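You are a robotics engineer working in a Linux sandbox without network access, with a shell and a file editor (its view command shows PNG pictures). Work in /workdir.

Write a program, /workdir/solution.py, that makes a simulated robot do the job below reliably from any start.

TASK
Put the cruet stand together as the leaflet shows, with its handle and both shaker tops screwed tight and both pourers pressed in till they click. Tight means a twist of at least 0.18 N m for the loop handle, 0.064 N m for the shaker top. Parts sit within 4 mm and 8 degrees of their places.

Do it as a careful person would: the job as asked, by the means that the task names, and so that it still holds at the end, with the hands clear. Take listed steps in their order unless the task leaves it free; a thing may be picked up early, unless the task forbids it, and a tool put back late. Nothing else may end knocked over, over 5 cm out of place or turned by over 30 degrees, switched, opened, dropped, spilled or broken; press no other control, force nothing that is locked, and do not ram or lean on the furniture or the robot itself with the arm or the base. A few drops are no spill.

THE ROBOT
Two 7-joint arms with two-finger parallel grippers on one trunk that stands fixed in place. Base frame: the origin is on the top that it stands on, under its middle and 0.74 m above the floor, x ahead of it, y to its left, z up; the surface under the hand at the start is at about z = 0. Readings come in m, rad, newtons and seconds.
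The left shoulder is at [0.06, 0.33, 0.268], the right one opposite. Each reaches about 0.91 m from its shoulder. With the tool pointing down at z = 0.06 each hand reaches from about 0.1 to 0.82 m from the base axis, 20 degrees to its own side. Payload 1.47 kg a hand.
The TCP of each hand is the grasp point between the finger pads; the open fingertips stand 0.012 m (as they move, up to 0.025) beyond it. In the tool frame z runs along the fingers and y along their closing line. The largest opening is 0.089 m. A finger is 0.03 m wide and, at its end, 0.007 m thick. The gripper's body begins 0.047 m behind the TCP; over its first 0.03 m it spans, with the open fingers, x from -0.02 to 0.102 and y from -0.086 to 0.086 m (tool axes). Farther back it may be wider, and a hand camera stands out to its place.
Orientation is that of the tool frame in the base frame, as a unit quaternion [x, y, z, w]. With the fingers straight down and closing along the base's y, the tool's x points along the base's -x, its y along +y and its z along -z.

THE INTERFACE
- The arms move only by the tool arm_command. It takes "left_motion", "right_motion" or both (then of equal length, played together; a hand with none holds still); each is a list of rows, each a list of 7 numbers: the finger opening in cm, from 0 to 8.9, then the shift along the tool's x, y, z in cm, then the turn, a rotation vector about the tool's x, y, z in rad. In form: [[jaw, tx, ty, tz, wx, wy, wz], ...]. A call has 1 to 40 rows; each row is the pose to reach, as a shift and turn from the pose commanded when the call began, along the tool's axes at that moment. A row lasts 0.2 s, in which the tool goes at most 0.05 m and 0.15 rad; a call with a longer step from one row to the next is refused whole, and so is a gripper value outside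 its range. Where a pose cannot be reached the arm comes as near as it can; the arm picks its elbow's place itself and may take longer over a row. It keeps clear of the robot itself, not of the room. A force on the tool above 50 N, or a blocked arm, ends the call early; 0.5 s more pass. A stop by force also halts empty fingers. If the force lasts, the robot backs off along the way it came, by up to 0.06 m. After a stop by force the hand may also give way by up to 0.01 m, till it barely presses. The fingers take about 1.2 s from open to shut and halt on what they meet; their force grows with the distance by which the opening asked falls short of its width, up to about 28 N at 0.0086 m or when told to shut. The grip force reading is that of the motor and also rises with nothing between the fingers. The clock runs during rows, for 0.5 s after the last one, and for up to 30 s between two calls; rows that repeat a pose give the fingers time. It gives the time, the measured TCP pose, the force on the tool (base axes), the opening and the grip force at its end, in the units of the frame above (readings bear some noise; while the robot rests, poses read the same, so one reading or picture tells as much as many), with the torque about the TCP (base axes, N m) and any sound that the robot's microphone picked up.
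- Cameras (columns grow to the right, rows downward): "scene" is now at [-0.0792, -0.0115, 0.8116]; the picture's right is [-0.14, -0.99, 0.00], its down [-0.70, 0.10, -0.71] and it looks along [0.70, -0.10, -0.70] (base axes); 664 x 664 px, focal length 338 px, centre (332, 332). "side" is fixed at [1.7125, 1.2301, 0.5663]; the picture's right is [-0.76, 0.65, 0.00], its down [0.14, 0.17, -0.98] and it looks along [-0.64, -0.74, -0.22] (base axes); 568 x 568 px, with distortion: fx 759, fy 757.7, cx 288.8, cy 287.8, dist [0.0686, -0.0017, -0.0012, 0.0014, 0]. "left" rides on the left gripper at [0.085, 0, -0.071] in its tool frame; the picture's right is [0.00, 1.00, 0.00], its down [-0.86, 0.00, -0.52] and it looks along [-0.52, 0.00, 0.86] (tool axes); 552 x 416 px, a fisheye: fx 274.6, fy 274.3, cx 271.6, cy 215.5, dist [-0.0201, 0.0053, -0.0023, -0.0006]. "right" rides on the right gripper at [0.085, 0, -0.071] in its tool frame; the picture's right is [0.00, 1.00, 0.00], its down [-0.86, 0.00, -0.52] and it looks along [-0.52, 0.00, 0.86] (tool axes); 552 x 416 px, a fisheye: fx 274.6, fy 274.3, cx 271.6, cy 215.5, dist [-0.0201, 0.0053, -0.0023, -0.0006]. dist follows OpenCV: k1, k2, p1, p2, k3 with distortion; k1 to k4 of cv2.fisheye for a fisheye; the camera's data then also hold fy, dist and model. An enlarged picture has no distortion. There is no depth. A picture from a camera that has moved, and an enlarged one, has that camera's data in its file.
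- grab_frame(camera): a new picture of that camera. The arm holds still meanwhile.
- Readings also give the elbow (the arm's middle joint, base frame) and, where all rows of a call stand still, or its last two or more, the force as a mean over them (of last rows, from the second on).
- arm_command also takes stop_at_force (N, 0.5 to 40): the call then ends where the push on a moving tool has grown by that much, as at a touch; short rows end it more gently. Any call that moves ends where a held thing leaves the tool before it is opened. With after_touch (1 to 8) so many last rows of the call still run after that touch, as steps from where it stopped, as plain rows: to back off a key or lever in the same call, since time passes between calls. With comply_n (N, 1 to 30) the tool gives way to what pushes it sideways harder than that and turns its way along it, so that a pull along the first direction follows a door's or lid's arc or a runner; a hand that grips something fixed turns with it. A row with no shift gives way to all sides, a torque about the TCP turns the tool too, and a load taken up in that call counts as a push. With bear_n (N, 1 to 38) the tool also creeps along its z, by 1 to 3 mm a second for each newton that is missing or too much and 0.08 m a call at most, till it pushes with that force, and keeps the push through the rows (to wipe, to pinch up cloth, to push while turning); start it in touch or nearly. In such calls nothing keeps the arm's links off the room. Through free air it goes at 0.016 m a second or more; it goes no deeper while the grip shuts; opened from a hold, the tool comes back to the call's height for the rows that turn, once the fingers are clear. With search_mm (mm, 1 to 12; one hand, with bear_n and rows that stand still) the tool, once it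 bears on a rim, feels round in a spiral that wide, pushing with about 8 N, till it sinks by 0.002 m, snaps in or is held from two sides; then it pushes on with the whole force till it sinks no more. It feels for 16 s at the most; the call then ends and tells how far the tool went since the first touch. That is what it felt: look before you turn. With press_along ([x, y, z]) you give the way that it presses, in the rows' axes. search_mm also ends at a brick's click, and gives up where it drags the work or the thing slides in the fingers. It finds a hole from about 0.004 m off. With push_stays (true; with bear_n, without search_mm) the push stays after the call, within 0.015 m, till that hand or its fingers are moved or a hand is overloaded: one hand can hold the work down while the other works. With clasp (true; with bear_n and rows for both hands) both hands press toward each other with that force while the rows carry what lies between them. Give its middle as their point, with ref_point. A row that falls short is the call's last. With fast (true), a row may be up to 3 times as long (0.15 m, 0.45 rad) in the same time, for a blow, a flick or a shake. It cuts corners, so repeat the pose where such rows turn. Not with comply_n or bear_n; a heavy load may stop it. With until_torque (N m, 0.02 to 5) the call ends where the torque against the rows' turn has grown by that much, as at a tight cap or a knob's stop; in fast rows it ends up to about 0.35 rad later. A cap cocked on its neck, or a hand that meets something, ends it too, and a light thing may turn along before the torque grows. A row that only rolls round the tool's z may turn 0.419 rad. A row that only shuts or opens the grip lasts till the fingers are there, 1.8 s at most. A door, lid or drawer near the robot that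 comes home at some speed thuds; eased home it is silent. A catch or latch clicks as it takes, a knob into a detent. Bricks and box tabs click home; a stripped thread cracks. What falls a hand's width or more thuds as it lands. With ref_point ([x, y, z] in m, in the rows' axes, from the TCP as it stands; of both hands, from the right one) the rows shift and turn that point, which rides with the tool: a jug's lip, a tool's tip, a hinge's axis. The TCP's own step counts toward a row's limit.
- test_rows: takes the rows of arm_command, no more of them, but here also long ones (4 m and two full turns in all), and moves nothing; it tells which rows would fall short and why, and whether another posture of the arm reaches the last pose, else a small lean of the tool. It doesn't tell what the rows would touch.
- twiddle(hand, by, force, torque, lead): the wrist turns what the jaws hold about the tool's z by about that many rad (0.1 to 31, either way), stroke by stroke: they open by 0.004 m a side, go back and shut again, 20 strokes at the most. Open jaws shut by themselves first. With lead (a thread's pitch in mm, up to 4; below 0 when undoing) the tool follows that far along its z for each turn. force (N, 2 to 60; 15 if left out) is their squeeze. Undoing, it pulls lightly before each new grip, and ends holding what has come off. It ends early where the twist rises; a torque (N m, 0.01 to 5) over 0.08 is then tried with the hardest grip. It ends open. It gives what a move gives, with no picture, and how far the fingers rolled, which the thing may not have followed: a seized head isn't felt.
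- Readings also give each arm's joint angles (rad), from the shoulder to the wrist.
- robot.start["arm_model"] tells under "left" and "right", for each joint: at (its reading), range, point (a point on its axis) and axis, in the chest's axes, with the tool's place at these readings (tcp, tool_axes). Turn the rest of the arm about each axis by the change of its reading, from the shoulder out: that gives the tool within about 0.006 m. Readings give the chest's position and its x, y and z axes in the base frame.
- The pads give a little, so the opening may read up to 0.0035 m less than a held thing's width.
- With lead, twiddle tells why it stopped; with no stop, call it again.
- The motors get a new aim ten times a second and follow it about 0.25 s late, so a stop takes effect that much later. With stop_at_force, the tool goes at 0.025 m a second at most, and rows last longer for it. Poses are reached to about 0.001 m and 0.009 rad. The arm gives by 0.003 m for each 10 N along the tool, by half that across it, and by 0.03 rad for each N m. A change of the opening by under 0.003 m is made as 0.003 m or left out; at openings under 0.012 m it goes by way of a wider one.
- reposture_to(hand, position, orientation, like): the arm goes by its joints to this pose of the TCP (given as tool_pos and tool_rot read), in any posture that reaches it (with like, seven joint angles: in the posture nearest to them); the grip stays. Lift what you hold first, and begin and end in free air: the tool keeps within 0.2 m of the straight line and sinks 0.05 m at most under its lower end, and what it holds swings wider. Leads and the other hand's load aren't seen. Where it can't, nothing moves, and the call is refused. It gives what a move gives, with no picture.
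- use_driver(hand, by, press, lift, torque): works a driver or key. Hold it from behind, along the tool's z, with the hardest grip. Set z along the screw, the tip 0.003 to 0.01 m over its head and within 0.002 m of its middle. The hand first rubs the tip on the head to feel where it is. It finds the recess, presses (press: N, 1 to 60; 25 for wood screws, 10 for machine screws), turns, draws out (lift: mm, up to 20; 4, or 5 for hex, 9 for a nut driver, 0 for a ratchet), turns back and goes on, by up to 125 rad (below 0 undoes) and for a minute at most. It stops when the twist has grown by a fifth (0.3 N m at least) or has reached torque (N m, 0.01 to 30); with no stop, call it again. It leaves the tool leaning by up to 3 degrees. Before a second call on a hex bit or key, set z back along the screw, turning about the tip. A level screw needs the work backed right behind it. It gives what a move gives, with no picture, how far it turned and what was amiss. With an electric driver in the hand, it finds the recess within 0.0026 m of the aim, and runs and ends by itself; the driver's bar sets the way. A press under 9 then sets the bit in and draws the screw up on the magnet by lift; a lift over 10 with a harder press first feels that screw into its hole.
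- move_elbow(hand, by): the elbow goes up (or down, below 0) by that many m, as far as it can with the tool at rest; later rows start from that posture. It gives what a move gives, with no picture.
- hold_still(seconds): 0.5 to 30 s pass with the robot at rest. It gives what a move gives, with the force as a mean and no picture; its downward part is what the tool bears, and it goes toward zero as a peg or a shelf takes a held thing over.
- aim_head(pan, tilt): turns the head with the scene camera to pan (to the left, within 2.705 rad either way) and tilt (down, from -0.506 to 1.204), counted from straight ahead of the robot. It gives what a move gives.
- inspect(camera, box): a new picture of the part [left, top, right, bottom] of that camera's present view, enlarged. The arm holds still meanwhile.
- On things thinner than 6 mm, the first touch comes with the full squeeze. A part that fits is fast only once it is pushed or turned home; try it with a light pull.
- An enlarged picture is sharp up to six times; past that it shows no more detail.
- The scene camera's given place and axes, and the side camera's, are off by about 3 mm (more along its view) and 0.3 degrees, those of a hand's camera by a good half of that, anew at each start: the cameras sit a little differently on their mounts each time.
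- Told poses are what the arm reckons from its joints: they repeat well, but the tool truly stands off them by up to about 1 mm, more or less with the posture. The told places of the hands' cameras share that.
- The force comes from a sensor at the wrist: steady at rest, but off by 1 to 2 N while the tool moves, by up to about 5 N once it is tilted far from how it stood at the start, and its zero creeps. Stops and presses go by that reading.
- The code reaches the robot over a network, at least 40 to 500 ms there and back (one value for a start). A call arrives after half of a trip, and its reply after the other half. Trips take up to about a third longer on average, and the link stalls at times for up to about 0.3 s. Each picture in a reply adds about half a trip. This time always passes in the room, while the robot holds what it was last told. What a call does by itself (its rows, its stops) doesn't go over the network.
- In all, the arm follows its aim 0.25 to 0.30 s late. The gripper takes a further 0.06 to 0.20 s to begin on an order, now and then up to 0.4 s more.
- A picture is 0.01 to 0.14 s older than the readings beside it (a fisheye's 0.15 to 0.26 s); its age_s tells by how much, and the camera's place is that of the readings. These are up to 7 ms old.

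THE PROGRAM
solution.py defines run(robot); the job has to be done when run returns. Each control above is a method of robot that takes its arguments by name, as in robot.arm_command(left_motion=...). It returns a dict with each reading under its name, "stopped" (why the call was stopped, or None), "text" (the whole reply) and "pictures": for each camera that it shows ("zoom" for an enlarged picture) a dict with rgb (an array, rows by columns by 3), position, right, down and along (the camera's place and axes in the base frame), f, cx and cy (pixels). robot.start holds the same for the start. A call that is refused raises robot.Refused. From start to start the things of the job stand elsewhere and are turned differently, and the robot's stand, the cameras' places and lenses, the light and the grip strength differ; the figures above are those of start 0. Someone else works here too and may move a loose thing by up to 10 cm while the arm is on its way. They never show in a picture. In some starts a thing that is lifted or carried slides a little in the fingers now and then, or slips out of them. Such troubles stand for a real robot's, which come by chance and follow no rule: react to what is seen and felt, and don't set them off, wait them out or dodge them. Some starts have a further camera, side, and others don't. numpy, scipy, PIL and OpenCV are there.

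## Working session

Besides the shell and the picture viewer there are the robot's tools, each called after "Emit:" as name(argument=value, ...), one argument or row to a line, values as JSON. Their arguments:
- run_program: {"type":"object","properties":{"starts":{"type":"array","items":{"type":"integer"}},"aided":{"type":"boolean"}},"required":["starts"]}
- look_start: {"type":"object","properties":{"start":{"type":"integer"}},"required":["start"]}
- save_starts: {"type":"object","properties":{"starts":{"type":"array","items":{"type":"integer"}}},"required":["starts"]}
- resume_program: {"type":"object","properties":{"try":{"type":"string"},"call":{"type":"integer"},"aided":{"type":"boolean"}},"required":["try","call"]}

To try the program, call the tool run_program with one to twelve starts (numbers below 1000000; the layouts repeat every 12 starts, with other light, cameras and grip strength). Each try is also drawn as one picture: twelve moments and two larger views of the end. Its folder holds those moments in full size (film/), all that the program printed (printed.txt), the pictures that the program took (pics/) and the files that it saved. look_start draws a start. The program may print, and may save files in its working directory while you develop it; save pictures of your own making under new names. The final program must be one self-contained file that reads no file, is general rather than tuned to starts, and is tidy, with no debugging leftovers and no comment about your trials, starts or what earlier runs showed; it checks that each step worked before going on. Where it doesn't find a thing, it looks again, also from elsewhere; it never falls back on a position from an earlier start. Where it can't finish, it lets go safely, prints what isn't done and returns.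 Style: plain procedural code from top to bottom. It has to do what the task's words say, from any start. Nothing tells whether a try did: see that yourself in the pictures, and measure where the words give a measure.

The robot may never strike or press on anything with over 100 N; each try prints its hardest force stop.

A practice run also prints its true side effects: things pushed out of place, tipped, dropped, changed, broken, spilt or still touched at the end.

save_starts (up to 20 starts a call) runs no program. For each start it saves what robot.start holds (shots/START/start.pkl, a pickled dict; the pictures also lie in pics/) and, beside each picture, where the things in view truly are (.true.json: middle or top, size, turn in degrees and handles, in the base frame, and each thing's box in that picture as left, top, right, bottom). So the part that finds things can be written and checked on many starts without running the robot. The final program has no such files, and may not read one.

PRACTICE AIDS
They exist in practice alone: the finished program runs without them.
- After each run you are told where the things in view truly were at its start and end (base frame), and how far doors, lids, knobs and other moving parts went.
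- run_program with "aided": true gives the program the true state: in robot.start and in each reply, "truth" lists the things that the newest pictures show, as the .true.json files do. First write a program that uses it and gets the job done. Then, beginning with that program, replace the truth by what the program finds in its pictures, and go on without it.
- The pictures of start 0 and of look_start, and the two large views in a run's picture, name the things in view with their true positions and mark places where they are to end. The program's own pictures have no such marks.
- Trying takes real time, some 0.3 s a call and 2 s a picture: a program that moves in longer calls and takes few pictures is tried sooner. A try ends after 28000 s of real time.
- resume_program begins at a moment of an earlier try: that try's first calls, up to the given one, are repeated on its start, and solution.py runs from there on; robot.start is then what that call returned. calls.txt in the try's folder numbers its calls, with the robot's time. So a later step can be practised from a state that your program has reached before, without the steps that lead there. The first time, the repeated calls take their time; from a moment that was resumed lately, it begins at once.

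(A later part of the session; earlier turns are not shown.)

View /tmp/sc0.png

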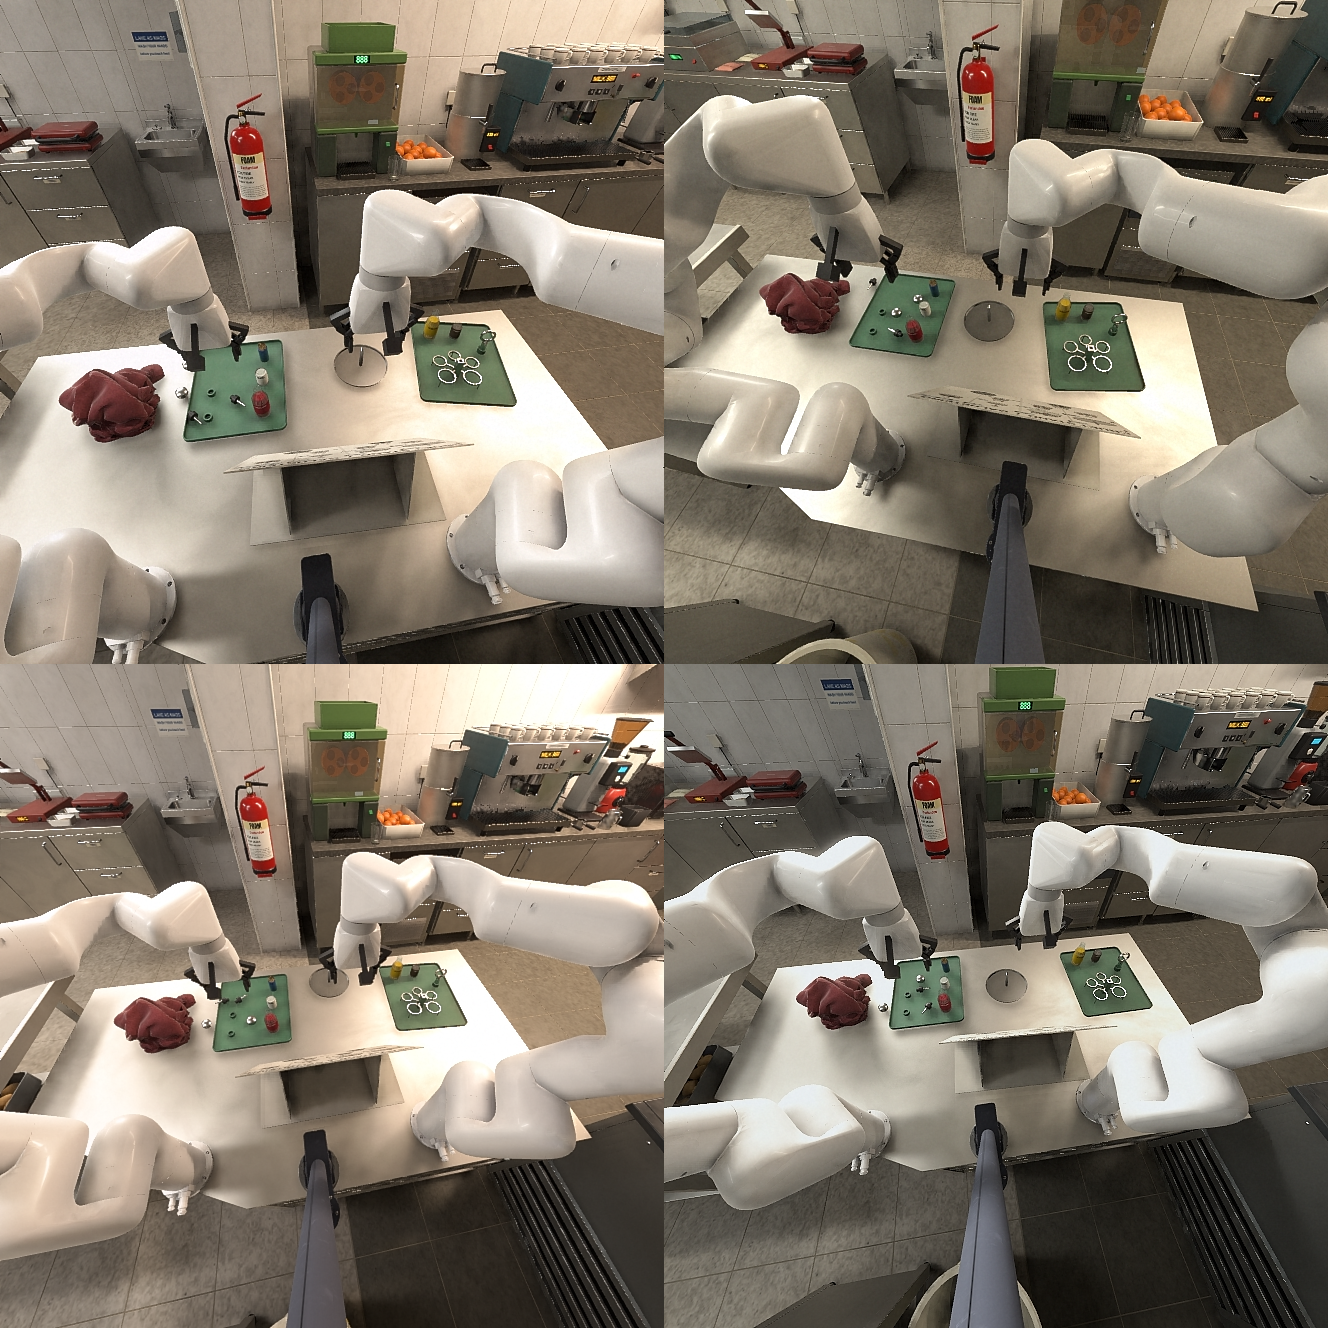

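```bash
cd /workdir; mkdir -p dev; cat > solution.py <<'EOF'
import numpy as np, pickle
from scipy.spatial.transform import Rotation as Rot
S={}
def upd(r):
    S['r']=r; return r
def pose(h):
    r=S['r']; return np.array(r[h+'_tool_pos']), Rot.from_quat(r[h+'_tool_rot']).as_matrix()
def down(yaw,pitch=0):
    return Rot.from_euler('z',yaw).as_matrix()@np.diag([-1.,1,-1])@Rot.from_euler('y',pitch).as_matrix()
def move(robot,h,p,R,jaw=8.9,**k):
    p0,R0=pose(h)
    d=R0.T@(np.array(p)-p0); w=Rot.from_matrix(R0.T@R).as_rotvec()
    n=int(max(1,np.ceil(np.linalg.norm(d)/0.04),np.ceil(np.linalg.norm(w)/0.14)))
    rows=[[jaw,*(d*100*i/n),*(w*i/n)] for i in range(1,n+1)]
    r=upd(robot.arm_command(**{h+'_motion':[[float(x) for x in q] for q in rows]},**k))
    print(r['text']); print(list(r['pictures']))
    return r
def run(robot):
    upd(robot.start)
    r=robot.inspect(camera='side',box=[310,215,490,365]); print(r['text']); print({k:v for k,v in r['pictures']['zoom'].items() if k!='rgb'}, r['pictures']['zoom']['rgb'].shape)
    robot.inspect(camera='side',box=[130,280,320,360])
    robot.inspect(camera='side',box=[300,310,480,430])
    move(robot,'left',[0.45,0.3,0.3],down(0))
    move(robot,'right',[0.45,-0.1,0.3],down(1.5))
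    move(robot,'right',[0.47,-0.08,0.2],down(3.1,-0.35))
    r=robot.grab_frame(camera='right'); print(r['text'])
    for b in ([60,20,500,350],[120,20,290,150],[260,20,430,150],[120,120,290,250],[260,120,430,250]):
        r=robot.inspect(camera='right',box=b); print({k:v for k,v in r['pictures']['zoom'].items() if k!='rgb'}, r['pictures']['zoom']['rgb'].shape)
EOF
```

```text
(no output)
```

Emit:
run_program(
  starts=[0],
  aided=true,
)

```text
start 0: the program ran to its end; ended at 7 s after 12 calls; force stops 0; side effects: none; picture: runs/002_start0/film.png
truly, at the start (base frame, m): cruet stand dish middle [0.567, -0.191, 0.044], turned -154.0 degrees; ring carrier middle [0.497, -0.463, 0.038], turned 78.0 degrees; oil cruet middle [0.66, -0.443, 0.059], turned 78.0 degrees; vinegar cruet middle [0.447, 0.105, 0.059], turned 90.0 degrees; salt shaker middle [0.547, 0.105, 0.035], turned 90.0 degrees; pepper shaker middle [0.642, -0.521, 0.035], turned 78.0 degrees; toothpick holder middle [0.637, 0.1, 0.038], turned 90.0 degrees; loop handle middle [0.568, -0.581, 0.052], turned 78.0 degrees; pourer middle [0.484, 0.172, 0.016], turned -130.0 degrees; pourer middle [0.447, 0.282, 0.016], turned -134.0 degrees; shaker top middle [0.542, 0.334, 0.009], turned -163.0 degrees; shaker top middle [0.647, 0.332, 0.009], turned 12.0 degrees; right cruet tray middle [0.547, 0.175, 0.008], turned 90.0 degrees; cruet leaflet middle [0.222, -0.08, 0.133], turned 88.0 degrees; red staff t-shirt middle [0.513, 0.487, 0.044], its own corners (two of the hem, then the upper outer ends) [[0.521, 0.392, 0.005], [0.494, 0.497, 0.002], [0.642, 0.406, 0.012], [0.453, 0.417, 0.001]], the middle of its top edge [0.545, 0.597, 0.005], 12% lying open
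truly, at the end (base frame, m): cruet stand dish middle [0.567, -0.191, 0.044], turned -154.0 degrees; ring carrier middle [0.497, -0.463, 0.038], turned 78.0 degrees; oil cruet middle [0.66, -0.443, 0.059], turned 78.0 degrees; vinegar cruet middle [0.447, 0.105, 0.059], turned 90.0 degrees; salt shaker middle [0.547, 0.105, 0.035], turned 90.0 degrees; pepper shaker middle [0.642, -0.521, 0.035], turned 78.0 degrees; toothpick holder middle [0.637, 0.1, 0.038], turned 90.0 degrees; loop handle middle [0.568, -0.581, 0.052], turned 78.0 degrees; pourer middle [0.484, 0.172, 0.016], turned -130.0 degrees; pourer middle [0.447, 0.282, 0.016], turned -134.0 degrees; shaker top middle [0.542, 0.334, 0.009], turned -163.0 degrees; shaker top middle [0.647, 0.332, 0.009], turned 12.0 degrees; cruet leaflet middle [0.222, -0.076, 0.133], turned 88.0 degrees; red staff t-shirt middle [0.513, 0.487, 0.044], its own corners (two of the hem, then the upper outer ends) [[0.521, 0.392, 0.005], [0.494, 0.497, 0.002], [0.642, 0.406, 0.012], [0.453, 0.417, 0.001]], the middle of its top edge [0.545, 0.597, 0.005], 12% lying open; right cruet tray middle [0.547, 0.175, 0.008], turned 90.0 degrees
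7 at its end (1 is at the shoulder); short by 0.004 m and 0.052 rad)
right joints allow a turn about the tool's z of: [6.109, 0.0]
chest position: [-0.0, -0.0001, 0.2679]
chest axes: [[1.0, 0.0, 0.0], [0.0, 1.0, 0.0], [0.0, 0.0, 1.0]]
head pan, tilt: [-0.141, 0.778]
[]
time: 6.9
left_tool_pos: [0.4495, 0.3001, 0.3002]
left_tool_rot: [0.0, 1.0, 0.0, 0.001]
left_ft_force: [-0.2, 0.1, 0.1]
left_ft_torque: [-0.01, -0.03, 0.0]
left_gripper_width: 0.0889
left_gripper_force: 0.1
left_joint angles: [1.236, -0.567, -0.916, 2.117, -0.447, 1.41, -2.662]
left_elbow: [0.057, 0.467, 0.532]
right_tool_pos: [0.4459, -0.1023, 0.3009]
right_tool_rot: [-0.661, 0.751, 0.001, 0.0]
right_ft_force: [0.0, -0.5, -0.1]
right_ft_torque: [0.07, -0.01, -0.01]
right_gripper_width: 0.0889
right_gripper_force: 0.0
right_joint angles: [2.948, -1.751, -0.583, 1.799, -1.545, 2.567, -3.061]
right_elbow: [0.3563, -0.3589, 0.2588]
right hand out of reach, approached as far as the arm can: row 1 (row 1: joint 7 at its end (1 is at the shoulder); short by 0.008 m and 0.122 rad)
right joints allow a turn about the tool's z of: [6.109, 0.0]
chest position: [-0.0, -0.0001, 0.2679]
chest axes: [[1.0, 0.0, 0.0], [0.0, 1.0, 0.0], [0.0, 0.0, 1.0]]
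head pan, tilt: [-0.141, 0.778]
[]
taken
{'position': array([ 0.4356, -0.1861,  0.372 ]), 'right': array([-0.9921,  0.1257,  0.0023]), 'down': array([0.1086, 0.8483, 0.5182]), 'along': array([ 0.0632,  0.5144, -0.8553]), 'f': 158.1, 'cx': 212.7, 'cy': 338.9, 'age_s': 0.165} (552, 552, 3)
{'position': array([ 0.4356, -0.1861,  0.372 ]), 'right': array([-0.9921,  0.1257,  0.0023]), 'down': array([0.1086, 0.8482, 0.5183]), 'along': array([ 0.0632,  0.5144, -0.8552]), 'f': 628.3, 'cx': 499.9, 'cy': 675.1, 'age_s': 0.169} (552, 552, 3)
{'position': array([ 0.4356, -0.1861,  0.372 ]), 'right': array([-0.9921,  0.1257,  0.0022]), 'down': array([0.1086, 0.8482, 0.5183]), 'along': array([ 0.0633,  0.5145, -0.8552]), 'f': 615.1, 'cx': 31.9, 'cy': 672.2, 'age_s': 0.182} (552, 552, 3)
{'position': array([ 0.4356, -0.1861,  0.372 ]), 'right': array([-0.9921,  0.1257,  0.0022]), 'down': array([0.1086, 0.8482, 0.5184]), 'along': array([ 0.0633,  0.5145, -0.8552]), 'f': 762.9, 'cx': 498.4, 'cy': 378.6, 'age_s': 0.173} (552, 552, 3)
{'position': array([ 0.4356, -0.1861,  0.372 ]), 'right': array([-0.9921,  0.1258,  0.0022]), 'down': array([0.1086, 0.8482, 0.5184]), 'along': array([ 0.0633,  0.5145, -0.8552]), 'f': 750.4, 'cx': 32.8, 'cy': 378.4, 'age_s': 0.176} (552, 552, 3)
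```

```bash
cd /workdir; ls runs runs/002_start0 runs/002_start0/pics; cat runs/002_start0/printed.txt | head -120; cat runs/002_start0/calls.txt
```

```text
runs:
002_start0

runs/002_start0:
calls.txt
film
film.png
pics
printed.txt
solution.py

runs/002_start0/pics:
000_left.json
000_left.png
000_right.json
000_right.png
000_scene.json
000_scene.png
000_side.json
000_side.png
001_zoom.json
001_zoom.png
002_zoom.json
002_zoom.png
003_zoom.json
003_zoom.png
008_right.json
008_right.png
009_zoom.json
009_zoom.png
010_zoom.json
010_zoom.png
011_zoom.json
011_zoom.png
012_zoom.json
012_zoom.png
013_zoom.json
013_zoom.png
3.17 times; it has an f, cx and cy of its own
{'position': array([1.7125, 1.2301, 0.5663]), 'right': array([-0.758 ,  0.6523,  0.    ]), 'down': array([ 0.1428,  0.1659, -0.9758]), 'along': array([-0.6365, -0.7396, -0.2189]), 'f': 2409.5, 'cx': -67.2, 'cy': 276.9, 'age_s': 0.071} (568, 568, 3)
time: 1.7
left_tool_pos: [0.4496, 0.3004, 0.3006]
left_tool_rot: [0.0, 1.0, -0.002, 0.001]
left_ft_force: [0.1, 0.1, 0.0]
left_ft_torque: [0.0, 0.02, 0.0]
left_gripper_width: 0.0889
left_gripper_force: 0.1
left_joint angles: [1.236, -0.569, -0.916, 2.117, -0.447, 1.408, -2.663]
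left_elbow: [0.0561, 0.4669, 0.5321]
right_tool_pos: [0.3601, -0.1544, 0.3337]
right_tool_rot: [0.001, 1.0, 0.0, 0.0]
right_ft_force: [0.0, 0.0, 0.0]
right_ft_torque: [0.0, 0.0, 0.0]
right_gripper_width: 0.0889
right_gripper_force: 0.1
right_joint angles: [1.086, -0.499, -0.428, 2.161, -0.201, 1.445, -2.409]
right_elbow: [0.033, -0.4271, 0.548]
left joints allow a turn about the tool's z of: [1.047, -6.109]
chest position: [-0.0, -0.0001, 0.2679]
chest axes: [[1.0, 0.0001, 0.0], [-0.0001, 1.0, 0.0], [0.0, 0.0, 1.0]]
head pan, tilt: [-0.141, 0.778]
[]
time: 5.3
left_tool_pos: [0.4495, 0.3001, 0.3002]
left_tool_rot: [0.0, 1.0, 0.0, 0.001]
left_ft_force: [-0.1, 0.0, 0.1]
left_ft_torque: [0.0, -0.02, 0.0]
left_gripper_width: 0.0889
left_gripper_force: 0.1
left_joint angles: [1.236, -0.567, -0.916, 2.117, -0.447, 1.41, -2.662]
left_elbow: [0.057, 0.467, 0.532]
right_tool_pos: [0.4458, -0.1034, 0.3022]
right_tool_rot: [-0.661, 0.751, 0.001, 0.0]
right_ft_force: [0.1, -0.4, -0.3]
right_ft_torque: [0.05, 0.01, 0.0]
right_gripper_width: 0.0889
right_gripper_force: 0.1
right_joint angles: [2.948, -1.749, -0.579, 1.798, -1.543, 2.569, -3.061]
right_elbow: [0.3563, -0.3589, 0.2588]
right hand out of reach, approached as far as the arm can: row 11 (row 11: joint 7 at its end (1 is at the shoulder); short by 0.004 m and 0.052 rad)
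right joints allow a turn about the tool's z of: [6.109, 0.0]
chest position: [-0.0, -0.0001, 0.2679]
chest axes: [[1.0, 0.0, 0.0], [0.0, 1.0, 0.0], [0.0, 0.0, 1.0]]
head pan, tilt: [-0.141, 0.778]
[]
time: 6.9
left_tool_pos: [0.4495, 0.3001, 0.3002]
left_tool_rot: [0.0, 1.0, 0.0, 0.001]
left_ft_force: [-0.2, 0.1, 0.1]
left_ft_torque: [-0.01, -0.03, 0.0]
left_gripper_width: 0.0889
left_gripper_force: 0.1
left_joint angles: [1.236, -0.567, -0.916, 2.117, -0.447, 1.41, -2.662]
left_elbow: [0.057, 0.467, 0.532]
right_tool_pos: [0.4459, -0.1023, 0.3009]
right_tool_rot: [-0.661, 0.751, 0.001, 0.0]
right_ft_force: [0.0, -0.5, -0.1]
right_ft_torque: [0.07, -0.01, -0.01]
right_gripper_width: 0.0889
right_gripper_force: 0.0
right_joint angles: [2.948, -1.751, -0.583, 1.799, -1.545, 2.567, -3.061]
right_elbow: [0.3563, -0.3589, 0.2588]
right hand out of reach, approached as far as the arm can: row 1 (row 1: joint 7 at its end (1 is at the shoulder); short by 0.008 m and 0.122 rad)
right joints allow a turn about the tool's z of: [6.109, 0.0]
chest position: [-0.0, -0.0001, 0.2679]
chest axes: [[1.0, 0.0, 0.0], [0.0, 1.0, 0.0], [0.0, 0.0, 1.0]]
head pan, tilt: [-0.141, 0.778]
[]
taken
{'position': array([ 0.4356, -0.1861,  0.372 ]), 'right': array([-0.9921,  0.1257,  0.0023]), 'down': array([0.1086, 0.8483, 0.5182]), 'along': array([ 0.0632,  0.5144, -0.8553]), 'f': 158.1, 'cx': 212.7, 'cy': 338.9, 'age_s': 0.165} (552, 552, 3)
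{'position': array([ 0.4356, -0.1861,  0.372 ]), 'right': array([-0.9921,  0.1257,  0.0023]), 'down': array([0.1086, 0.8482, 0.5183]), 'along': array([ 0.0632,  0.5144, -0.8552]), 'f': 628.3, 'cx': 499.9, 'cy': 675.1, 'age_s': 0.169} (552, 552, 3)
{'position': array([ 0.4356, -0.1861,  0.372 ]), 'right': array([-0.9921,  0.1257,  0.0022]), 'down': array([0.1086, 0.8482, 0.5183]), 'along': array([ 0.0633,  0.5145, -0.8552]), 'f': 615.1, 'cx': 31.9, 'cy': 672.2, 'age_s': 0.182} (552, 552, 3)
{'position': array([ 0.4356, -0.1861,  0.372 ]), 'right': array([-0.9921,  0.1257,  0.0022]), 'down': array([0.1086, 0.8482, 0.5184]), 'along': array([ 0.0633,  0.5145, -0.8552]), 'f': 762.9, 'cx': 498.4, 'cy': 378.6, 'age_s': 0.173} (552, 552, 3)
{'position': array([ 0.4356, -0.1861,  0.372 ]), 'right': array([-0.9921,  0.1258,  0.0022]), 'down': array([0.1086, 0.8482, 0.5184]), 'along': array([ 0.0633,  0.5145, -0.8552]), 'f': 750.4, 'cx': 32.8, 'cy': 378.4, 'age_s': 0.176} (552, 552, 3)
1 0.1 s inspect
2 0.2 s inspect
3 0.2 s inspect
4 1.7 s arm_command
5 5.3 s arm_command
6 6.9 s arm_command
7 6.9 s grab_frame
8 7.0 s inspect
9 7.1 s inspect
10 7.2 s inspect
11 7.2 s inspect
12 7.3 s inspect
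```

View /workdir/runs/002_start0/pics/001_zoom.png

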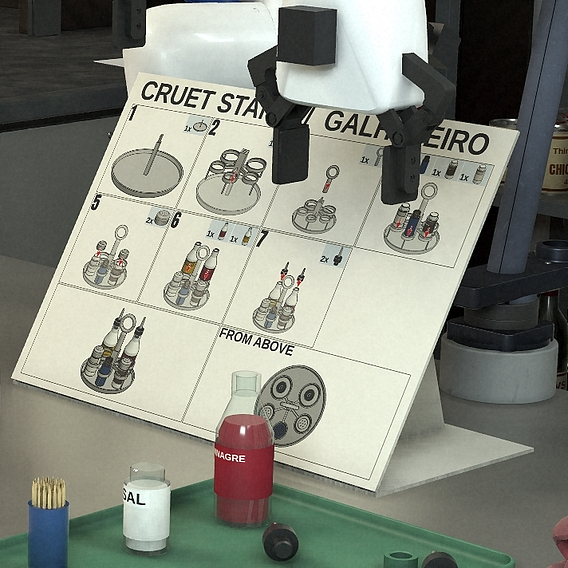

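View /workdir/runs/002_start0/film.png

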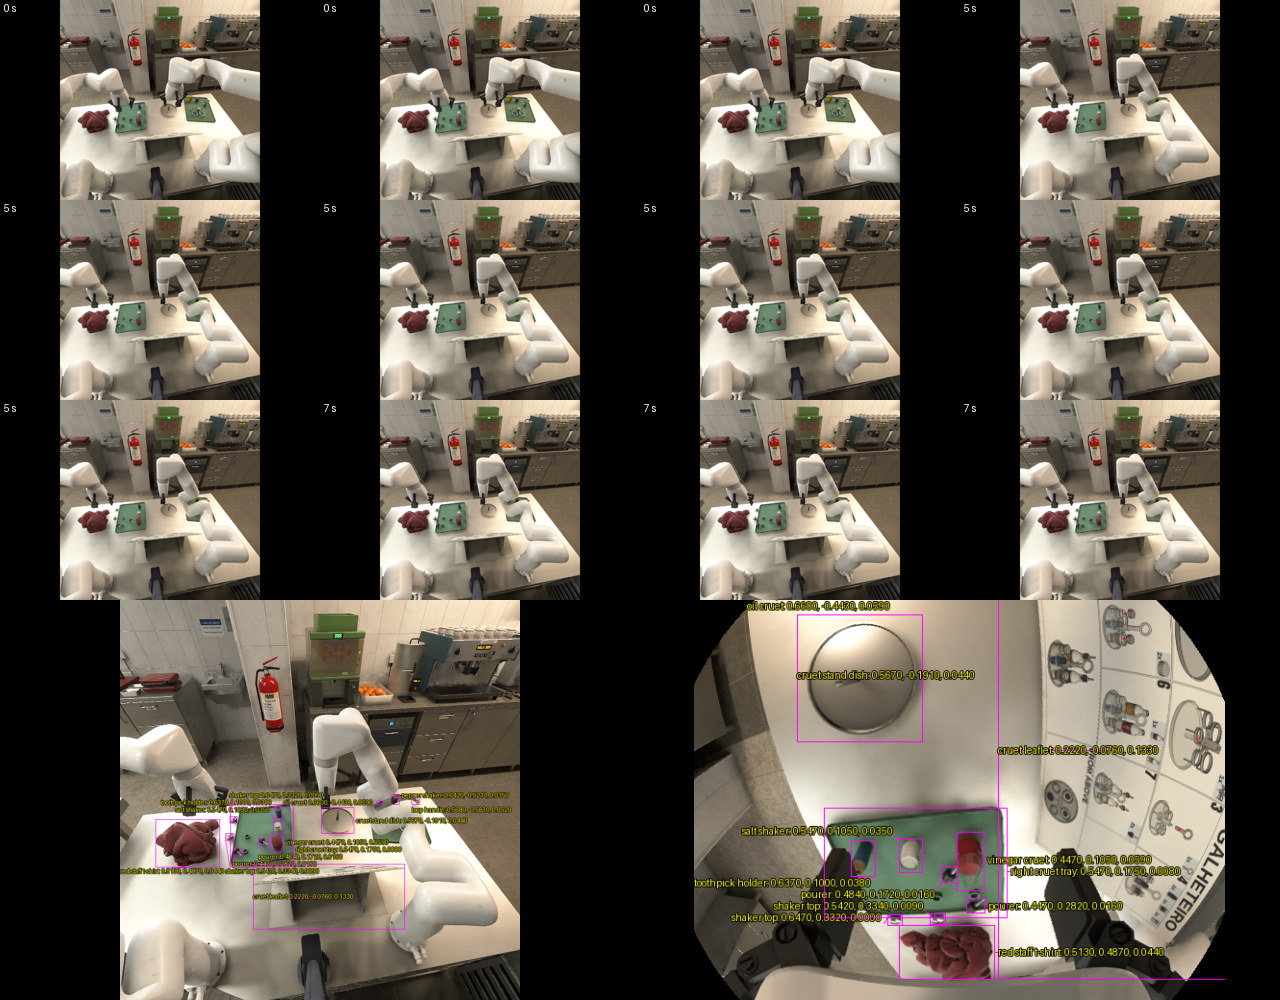

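```bash
cd /workdir; cat > dev/lib0.py <<'EOF'
import numpy as np, pickle
from scipy.spatial.transform import Rotation as Rot
S={}
def upd(r):
    S['r']=r; return r
def pose(h):
    r=S['r']; return np.array(r[h+'_tool_pos']), Rot.from_quat(r[h+'_tool_rot']).as_matrix()
def down(yaw,pitch=0):
    return Rot.from_euler('z',yaw).as_matrix()@np.diag([-1.,1,-1])@Rot.from_euler('y',pitch).as_matrix()
def move(robot,h,p,R,jaw=8.9,**k):
    p0,R0=pose(h)
    d=R0.T@(np.array(p)-p0); w=Rot.from_matrix(R0.T@R).as_rotvec()
    n=int(max(1,np.ceil(np.linalg.norm(d)/0.04),np.ceil(np.linalg.norm(w)/0.14)))
    rows=[[jaw,*(d*100*i/n),*(w*i/n)] for i in range(1,n+1)]
    rows.append(rows[-1])
    r=upd(robot.arm_command(**{h+'_motion':[[float(x) for x in q] for q in rows]},**k))
    print(r['time'],h,r[h+'_tool_pos'],r[h+'_joint angles'],r[h+'_elbow'],r['stopped'])
    return r
def proj(cam,P):
    d=np.array(P,float)-cam['position']; x,y,z=d@cam['right'],d@cam['down'],d@cam['along']
    if cam.get('model')=='fisheye':
        rr=np.hypot(x,y); th=np.arctan2(rr,z); k=cam['dist']
        td=th*(1+k[0]*th**2+k[1]*th**4+k[2]*th**6+k[3]*th**8)
        return np.array([cam['cx']+cam['f']*td*x/rr,cam['cy']+cam['fy']*td*y/rr])
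    return np.array([cam['cx']+cam['f']*x/z,cam['cy']+cam.get('fy',cam['f'])*y/z])
def zoom(robot,h,cam,P,half):
    u,v=proj(cam,P)
    return robot.inspect(camera=h,box=[int(u-half),int(v-half),int(u+half),int(v+half)])['pictures']['zoom']
def campose(c,yaw,pitch):
    R=down(yaw,pitch); return np.array(c)-R@np.array([0.085,0,-0.071]),R
EOF
cat dev/lib0.py > solution.py; cat >> solution.py <<'EOF'
def run(robot):
    upd(robot.start)
    move(robot,'left',[0.45,0.3,0.3],down(0))
    move(robot,'right',[0.45,-0.15,0.3],down(-1.5))
    move(robot,'right',[0.45,-0.08,0.24],down(-3.1,0))
    move(robot,'right',[0.42,-0.08,0.24],down(-3.14,-0.35))
    cam=robot.grab_frame(camera='right')['pictures']['right']
    for P in ([0.20,-0.22,0.2],[0.20,-0.12,0.2],[0.20,-0.03,0.2],[0.20,0.07,0.2],[0.24,-0.22,0.13],[0.24,-0.12,0.13],[0.24,-0.03,0.13],[0.29,-0.18,0.05],[0.29,0.02,0.05]):
        zoom(robot,'right',cam,P,55)
    move(robot,'right',[0.5,-0.19,0.24],down(-1.5))
    move(robot,'right',[0.52,-0.19,0.14],down(0))
    cam=robot.grab_frame(camera='right')['pictures']['right']
    zoom(robot,'right',cam,[0.567,-0.191,0.02],110)
    zoom(robot,'right',cam,[0.567,-0.191,0.06],45)
    move(robot,'right',[0.47,-0.46,0.2],down(0))
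    move(robot,'right',[0.47,-0.46,0.14],down(0))
    cam=robot.grab_frame(camera='right')['pictures']['right']
    zoom(robot,'right',cam,[0.497,-0.463,0.038],100)
    zoom(robot,'right',cam,[0.497,-0.463,0.05],45)
    zoom(robot,'right',cam,[0.568,-0.581,0.052],65)
    zoom(robot,'right',cam,[0.65,-0.48,0.052],80)
    move(robot,'left',[0.47,0.22,0.15],down(0))
    cam=robot.grab_frame(camera='left')['pictures']['left']
    for P in ([0.484, 0.172, 0.016],[0.447, 0.282, 0.016],[0.542, 0.334, 0.009],[0.51,0.26,0.01]):
        zoom(robot,'left',cam,P,46)
    zoom(robot,'left',cam,[0.547, 0.105, 0.035],55)
    zoom(robot,'left',cam,[0.637, 0.1, 0.038],55)
    zoom(robot,'left',cam,[0.447, 0.105, 0.059],75)
EOF
```

```text
(no output)
```

Emit:
run_program(
  starts=[0],
)

```text
start 0: the program crashed; ended at 21 s after 26 calls; force stops 0; side effects: none; picture: runs/003_start0/film.png
truly, at the start (base frame, m): cruet stand dish middle [0.567, -0.191, 0.044], turned -154.0 degrees; ring carrier middle [0.497, -0.463, 0.038], turned 78.0 degrees; oil cruet middle [0.66, -0.443, 0.059], turned 78.0 degrees; vinegar cruet middle [0.447, 0.105, 0.059], turned 90.0 degrees; salt shaker middle [0.547, 0.105, 0.035], turned 90.0 degrees; pepper shaker middle [0.642, -0.521, 0.035], turned 78.0 degrees; toothpick holder middle [0.637, 0.1, 0.038], turned 90.0 degrees; loop handle middle [0.568, -0.581, 0.052], turned 78.0 degrees; pourer middle [0.484, 0.172, 0.016], turned -130.0 degrees; pourer middle [0.447, 0.282, 0.016], turned -134.0 degrees; shaker top middle [0.542, 0.334, 0.009], turned -163.0 degrees; shaker top middle [0.647, 0.332, 0.009], turned 12.0 degrees; right cruet tray middle [0.547, 0.175, 0.008], turned 90.0 degrees; cruet leaflet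 middle [0.222, -0.08, 0.133], turned 88.0 degrees; red staff t-shirt middle [0.513, 0.487, 0.044], its own corners (two of the hem, then the upper outer ends) [[0.521, 0.392, 0.005], [0.494, 0.497, 0.002], [0.642, 0.406, 0.012], [0.453, 0.417, 0.001]], the middle of its top edge [0.545, 0.597, 0.005], 12% lying open
truly, at the end (base frame, m): cruet stand dish middle [0.567, -0.191, 0.044], turned -154.0 degrees; ring carrier middle [0.497, -0.463, 0.038], turned 78.0 degrees; oil cruet middle [0.66, -0.443, 0.059], turned 78.0 degrees; vinegar cruet middle [0.447, 0.105, 0.059], turned 90.0 degrees; salt shaker middle [0.547, 0.105, 0.035], turned 90.0 degrees; pepper shaker middle [0.642, -0.521, 0.035], turned 78.0 degrees; toothpick holder middle [0.637, 0.1, 0.038], turned 90.0 degrees; loop handle middle [0.568, -0.581, 0.052], turned 78.0 degrees; pourer middle [0.484, 0.172, 0.016], turned -130.0 degrees; pourer middle [0.447, 0.282, 0.016], turned -134.0 degrees; shaker top middle [0.542, 0.334, 0.009], turned -163.0 degrees; shaker top middle [0.647, 0.332, 0.009], turned 12.0 degrees; left cruet tray middle [0.546, -0.494, 0.01], turned 78.0 degrees; red staff t-shirt middle [0.513, 0.487, 0.044], its own corners (two of the hem, then the upper outer ends) [[0.521, 0.392, 0.005], [0.494, 0.497, 0.002], [0.642, 0.406, 0.012], [0.453, 0.417, 0.001]], the middle of its top edge [0.545, 0.597, 0.005], 12% lying open; right cruet tray middle [0.547, 0.175, 0.008], turned 90.0 degrees; wash arm middle [0.403, -0.498, -0.231], turned 180.0 degrees
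1.6 left [0.4497, 0.3009, 0.3003] [1.237, -0.567, -0.918, 2.117, -0.447, 1.41, -2.663] [0.0559, 0.467, 0.5321] None
4.6 right [0.4505, -0.1497, 0.3001] [0.82, -0.176, -0.356, 2.011, -0.063, 1.299, -1.159] [0.071, -0.345, 0.5649] None
7.8 right [0.4499, -0.0795, 0.2398] [0.759, -0.031, -0.187, 2.044, -0.005, 1.124, 0.534] [0.0969, -0.3081, 0.563] None
9.2 right [0.4195, -0.0809, 0.2406] [0.71, 0.136, -0.209, 1.819, 0.19, 1.506, 0.452] [0.136, -0.2789, 0.551] None
13.3 right [0.5001, -0.1904, 0.24] [0.555, -0.035, -0.243, 2.044, -0.01, 1.129, -1.323] [0.1011, -0.3189, 0.5629] None
16.3 right [0.5191, -0.189, 0.1399] [0.597, 0.152, -0.307, 2.133, 0.059, 0.867, -2.889] [0.147, -0.29, 0.55] None
19.0 right [0.4693, -0.4608, 0.199] [1.126, -0.463, -1.309, 2.211, -0.497, 1.112, -3.06] [0.055, -0.459, 0.536] None
20.2 right [0.4703, -0.4598, 0.1398] [1.314, -0.602, -1.517, 2.276, -0.714, 1.035, -2.915] [0.069, -0.5019, 0.5111] None
Traceback (most recent call last):
  File "solution.py", line 51, in run
    zoom(robot,'right',cam,[0.65,-0.48,0.052],80)
    ~~~~^^^^^^^^^^^^^^^^^^^^^^^^^^^^^^^^^^^^^^^^^
  File "solution.py", line 28, in zoom
    return robot.inspect(camera=h,box=[int(u-half),int(v-half),int(u+half),int(v+half)])['pictures']['zoom']
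           ~~~~~~~~~~~~~^^^^^^^^^^^^^^^^^^^^^^^^^^^^^^^^^^^^^^^^^^^^^^^^^^^^^^^^^^^^^^^^
Refused: 428 is not a number from 0 to 416
```

```bash
cd /workdir; cat > dev/mont.py <<'EOF'
import sys,glob
from PIL import Image, ImageDraw
out=sys.argv[1]; cols=int(sys.argv[2]); sz=int(sys.argv[3]); fs=sys.argv[4:]
rows=(len(fs)+cols-1)//cols
im=Image.new('RGB',(cols*sz,rows*sz))
for i,f in enumerate(fs):
    a=Image.open(f).convert('RGB'); k=sz/max(a.size); a=a.resize((int(a.size[0]*k),int(a.size[1]*k)),Image.LANCZOS)
    ImageDraw.Draw(a).text((2,2),'/'.join(f.split('/')[-3:]).replace('/pics','').replace('.png',''),fill=(255,0,255))
    im.paste(a,((i%cols)*sz,(i//cols)*sz))
im.save(out)
EOF
ls runs/003_start0/pics/*.png; python3 dev/mont.py /tmp/m.png 3 500 $(ls runs/003_start0/pics/*zoom.png | head -9);  python3 dev/mont.py /tmp/m2.png 3 500 $(ls runs/003_start0/pics/*zoom.png | tail -n +10) $(ls runs/003_start0/pics/*right.png | tail -1)
```

```text
runs/003_start0/pics/000_left.png
runs/003_start0/pics/000_right.png
runs/003_start0/pics/000_scene.png
runs/003_start0/pics/000_side.png
runs/003_start0/pics/006_right.png
runs/003_start0/pics/007_zoom.png
runs/003_start0/pics/008_zoom.png
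runs/003_start0/pics/009_zoom.png
runs/003_start0/pics/010_zoom.png
runs/003_start0/pics/011_zoom.png
runs/003_start0/pics/012_zoom.png
runs/003_start0/pics/013_zoom.png
runs/003_start0/pics/014_zoom.png
runs/003_start0/pics/015_zoom.png
runs/003_start0/pics/019_right.png
runs/003_start0/pics/020_zoom.png
runs/003_start0/pics/021_zoom.png
runs/003_start0/pics/025_right.png
runs/003_start0/pics/026_zoom.png
runs/003_start0/pics/027_zoom.png
runs/003_start0/pics/028_zoom.png
```

View /tmp/m.png

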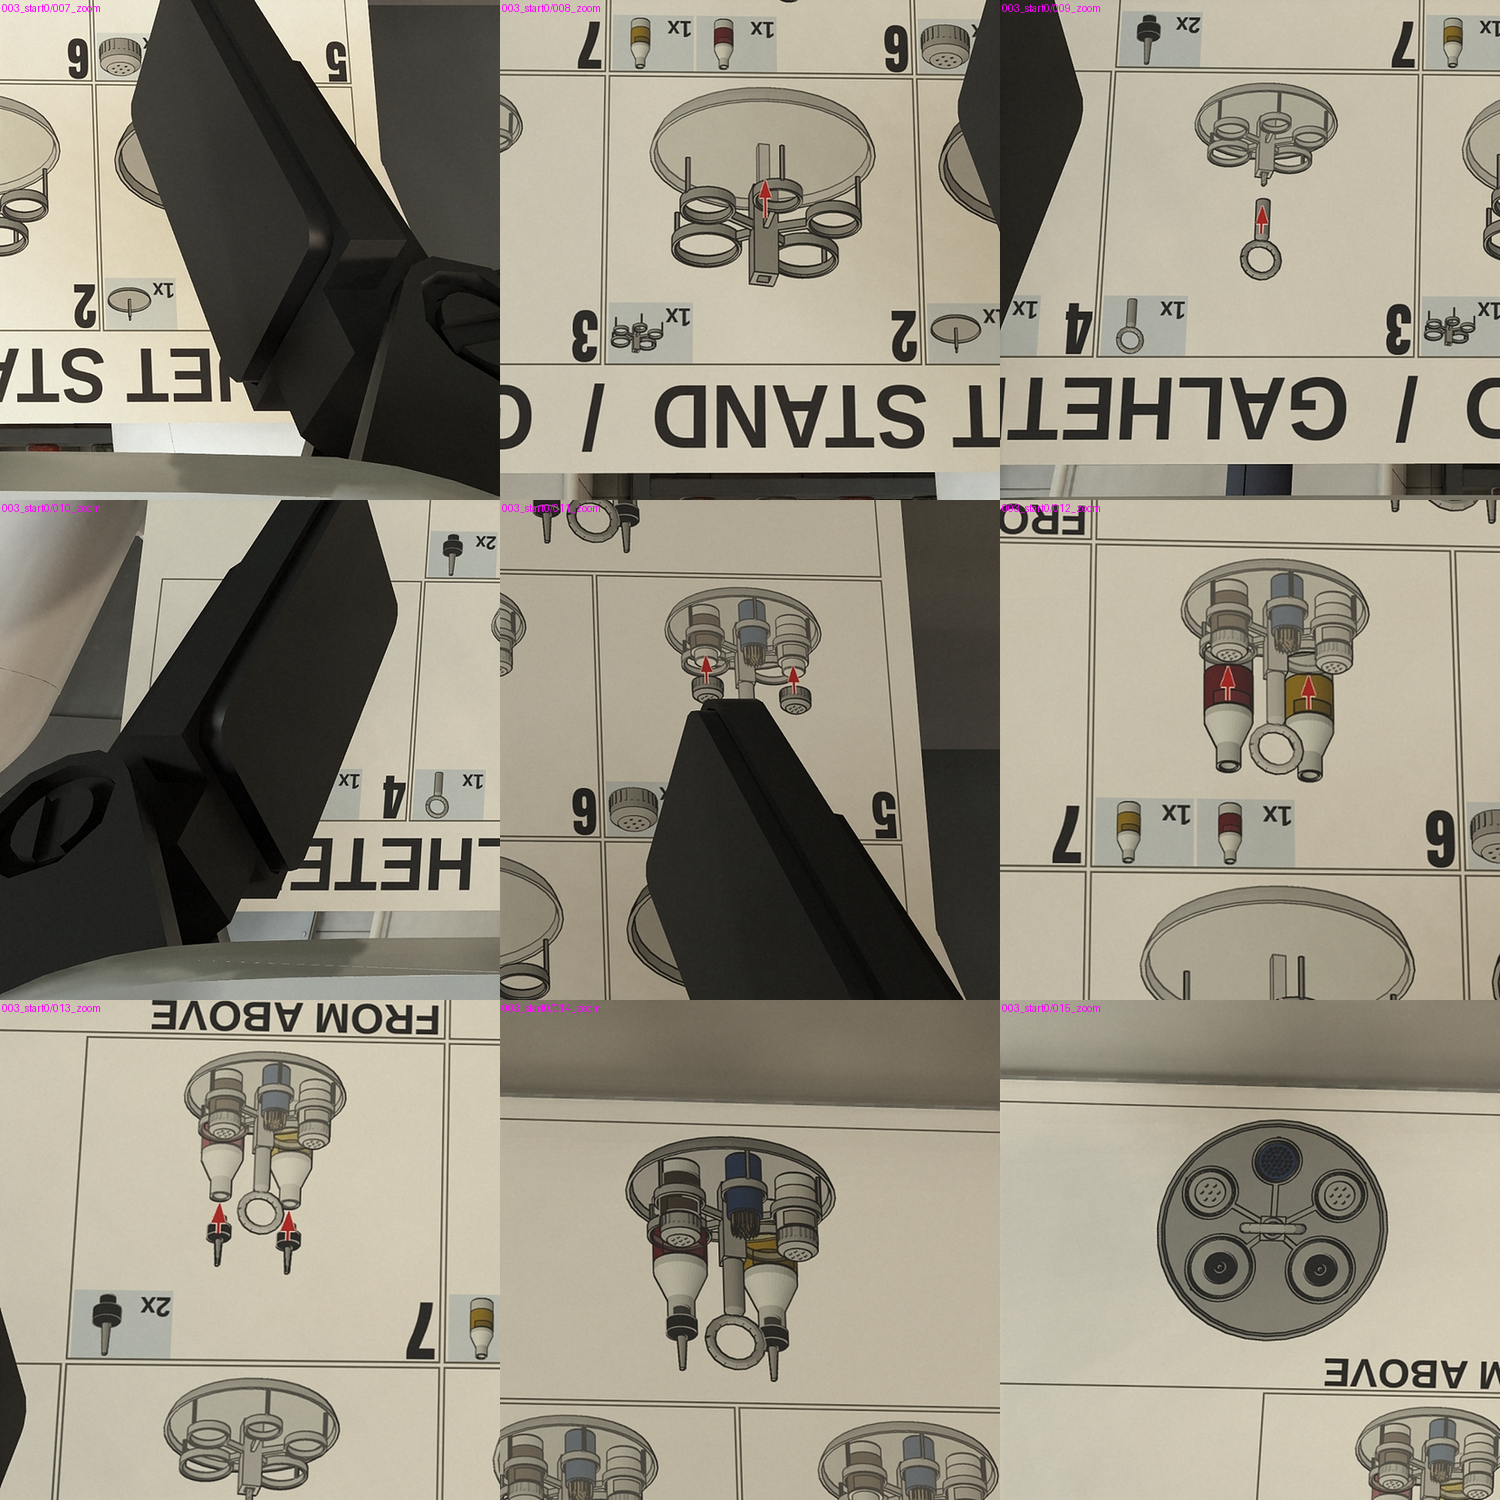

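View /tmp/m2.png

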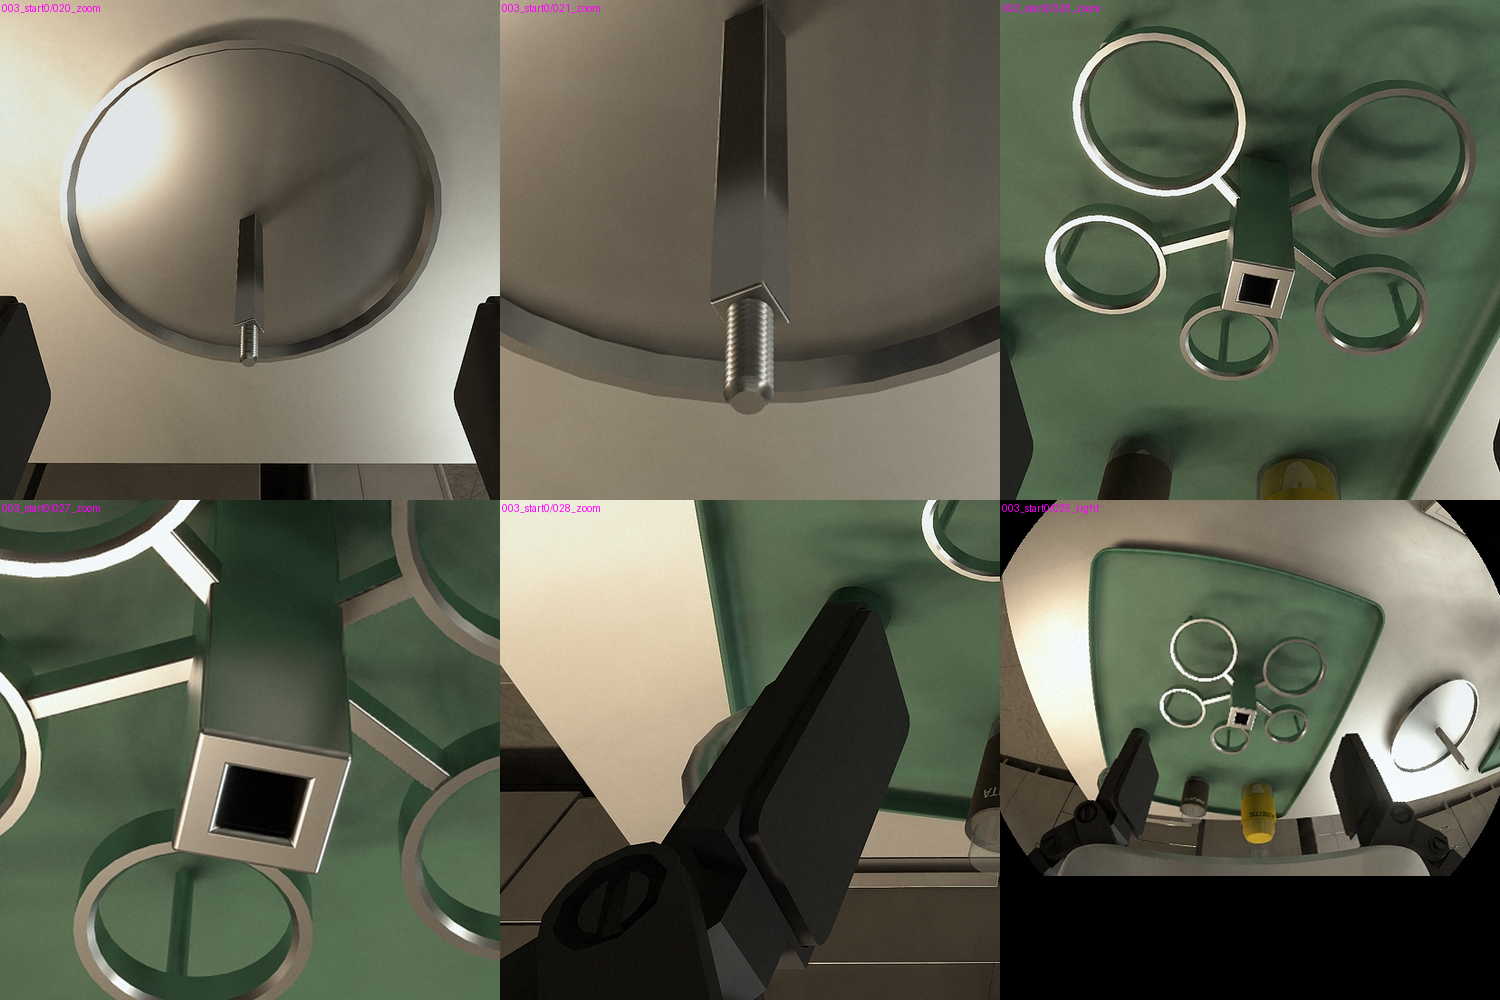

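```bash
cd /workdir; python3 - <<'EOF'
s=open('dev/lib0.py').read()
s=s.replace("""    return robot.inspect(camera=h,box=[int(u-half),int(v-half),int(u+half),int(v+half)])['pictures']['zoom']""",
"""    H,W=cam['rgb'].shape[:2]; u=np.clip(u,half,W-half); v=np.clip(v,half,H-half)
    return robot.inspect(camera=h,box=[int(u-half),int(v-half),int(u+half),int(v+half)])['pictures']['zoom']""")
open('dev/lib0.py','w').write(s)
EOF
cat dev/lib0.py > solution.py; cat >> solution.py <<'EOF'
def run(robot):
    upd(robot.start)
    side=robot.start['pictures']['side']
    for P in ([0.567,-0.191,0.04],[0.497,-0.463,0.038],[0.6,-0.52,0.05],[0.447, 0.105, 0.059],[0.6,0.105,0.04],[0.5,0.3,0.01]):
        zoom(robot,'side',side,P,47)
    move(robot,'left',[0.47,0.22,0.15],down(0))
    cam=robot.grab_frame(camera='left')['pictures']['left']
    for P in ([0.484, 0.172, 0.016],[0.447, 0.282, 0.016],[0.542, 0.334, 0.009],[0.48,0.26,0.01]):
        zoom(robot,'left',cam,P,46)
    zoom(robot,'left',cam,[0.547, 0.105, 0.035],55)
    zoom(robot,'left',cam,[0.447, 0.105, 0.059],75)
    move(robot,'left',[0.62,0.1,0.17],down(-1.57))
    cam=robot.grab_frame(camera='left')['pictures']['left']
    zoom(robot,'left',cam,[0.637, 0.1, 0.038],55)
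    zoom(robot,'left',cam,[0.547, 0.105, 0.035],55)
    move(robot,'left',[0.58,0.33,0.07],down(-0.8))
    cam=robot.grab_frame(camera='left')['pictures']['left']
    zoom(robot,'left',cam,[0.542, 0.334, 0.009],46)
    move(robot,'right',[0.55,-0.56,0.25],down(-0.8))
    move(robot,'right',[0.568,-0.581,0.15],down(-1.78))
    cam=robot.grab_frame(camera='right')['pictures']['right']
    zoom(robot,'right',cam,[0.568,-0.581,0.052],80)
    zoom(robot,'right',cam,[0.642,-0.521,0.035],60)
    move(robot,'right',[0.568,-0.581,0.15],down(-0.21))
    cam=robot.grab_frame(camera='right')['pictures']['right']
    zoom(robot,'right',cam,[0.568,-0.581,0.052],80)
    zoom(robot,'right',cam,[0.66,-0.443,0.059],80)
    # gripper shape, seen by the side camera
    a=np.arctan2(1.2301-0.4,1.7125-0.65)
    for yaw,jaw in ((a-np.pi/2,8.9),(a-np.pi,8.9),(a-np.pi,3.2),(a-np.pi,0)):
        move(robot,'left',[0.65,0.4,0.5],down(yaw),jaw)
        move(robot,'left',[0.65,0.4,0.5],down(yaw),jaw)
        zoom(robot,'side',side,[0.65,0.4,0.58],75)
        robot.grab_frame(camera='left')
        print(S['r']['text'])
EOF
```

```text
(no output)
```

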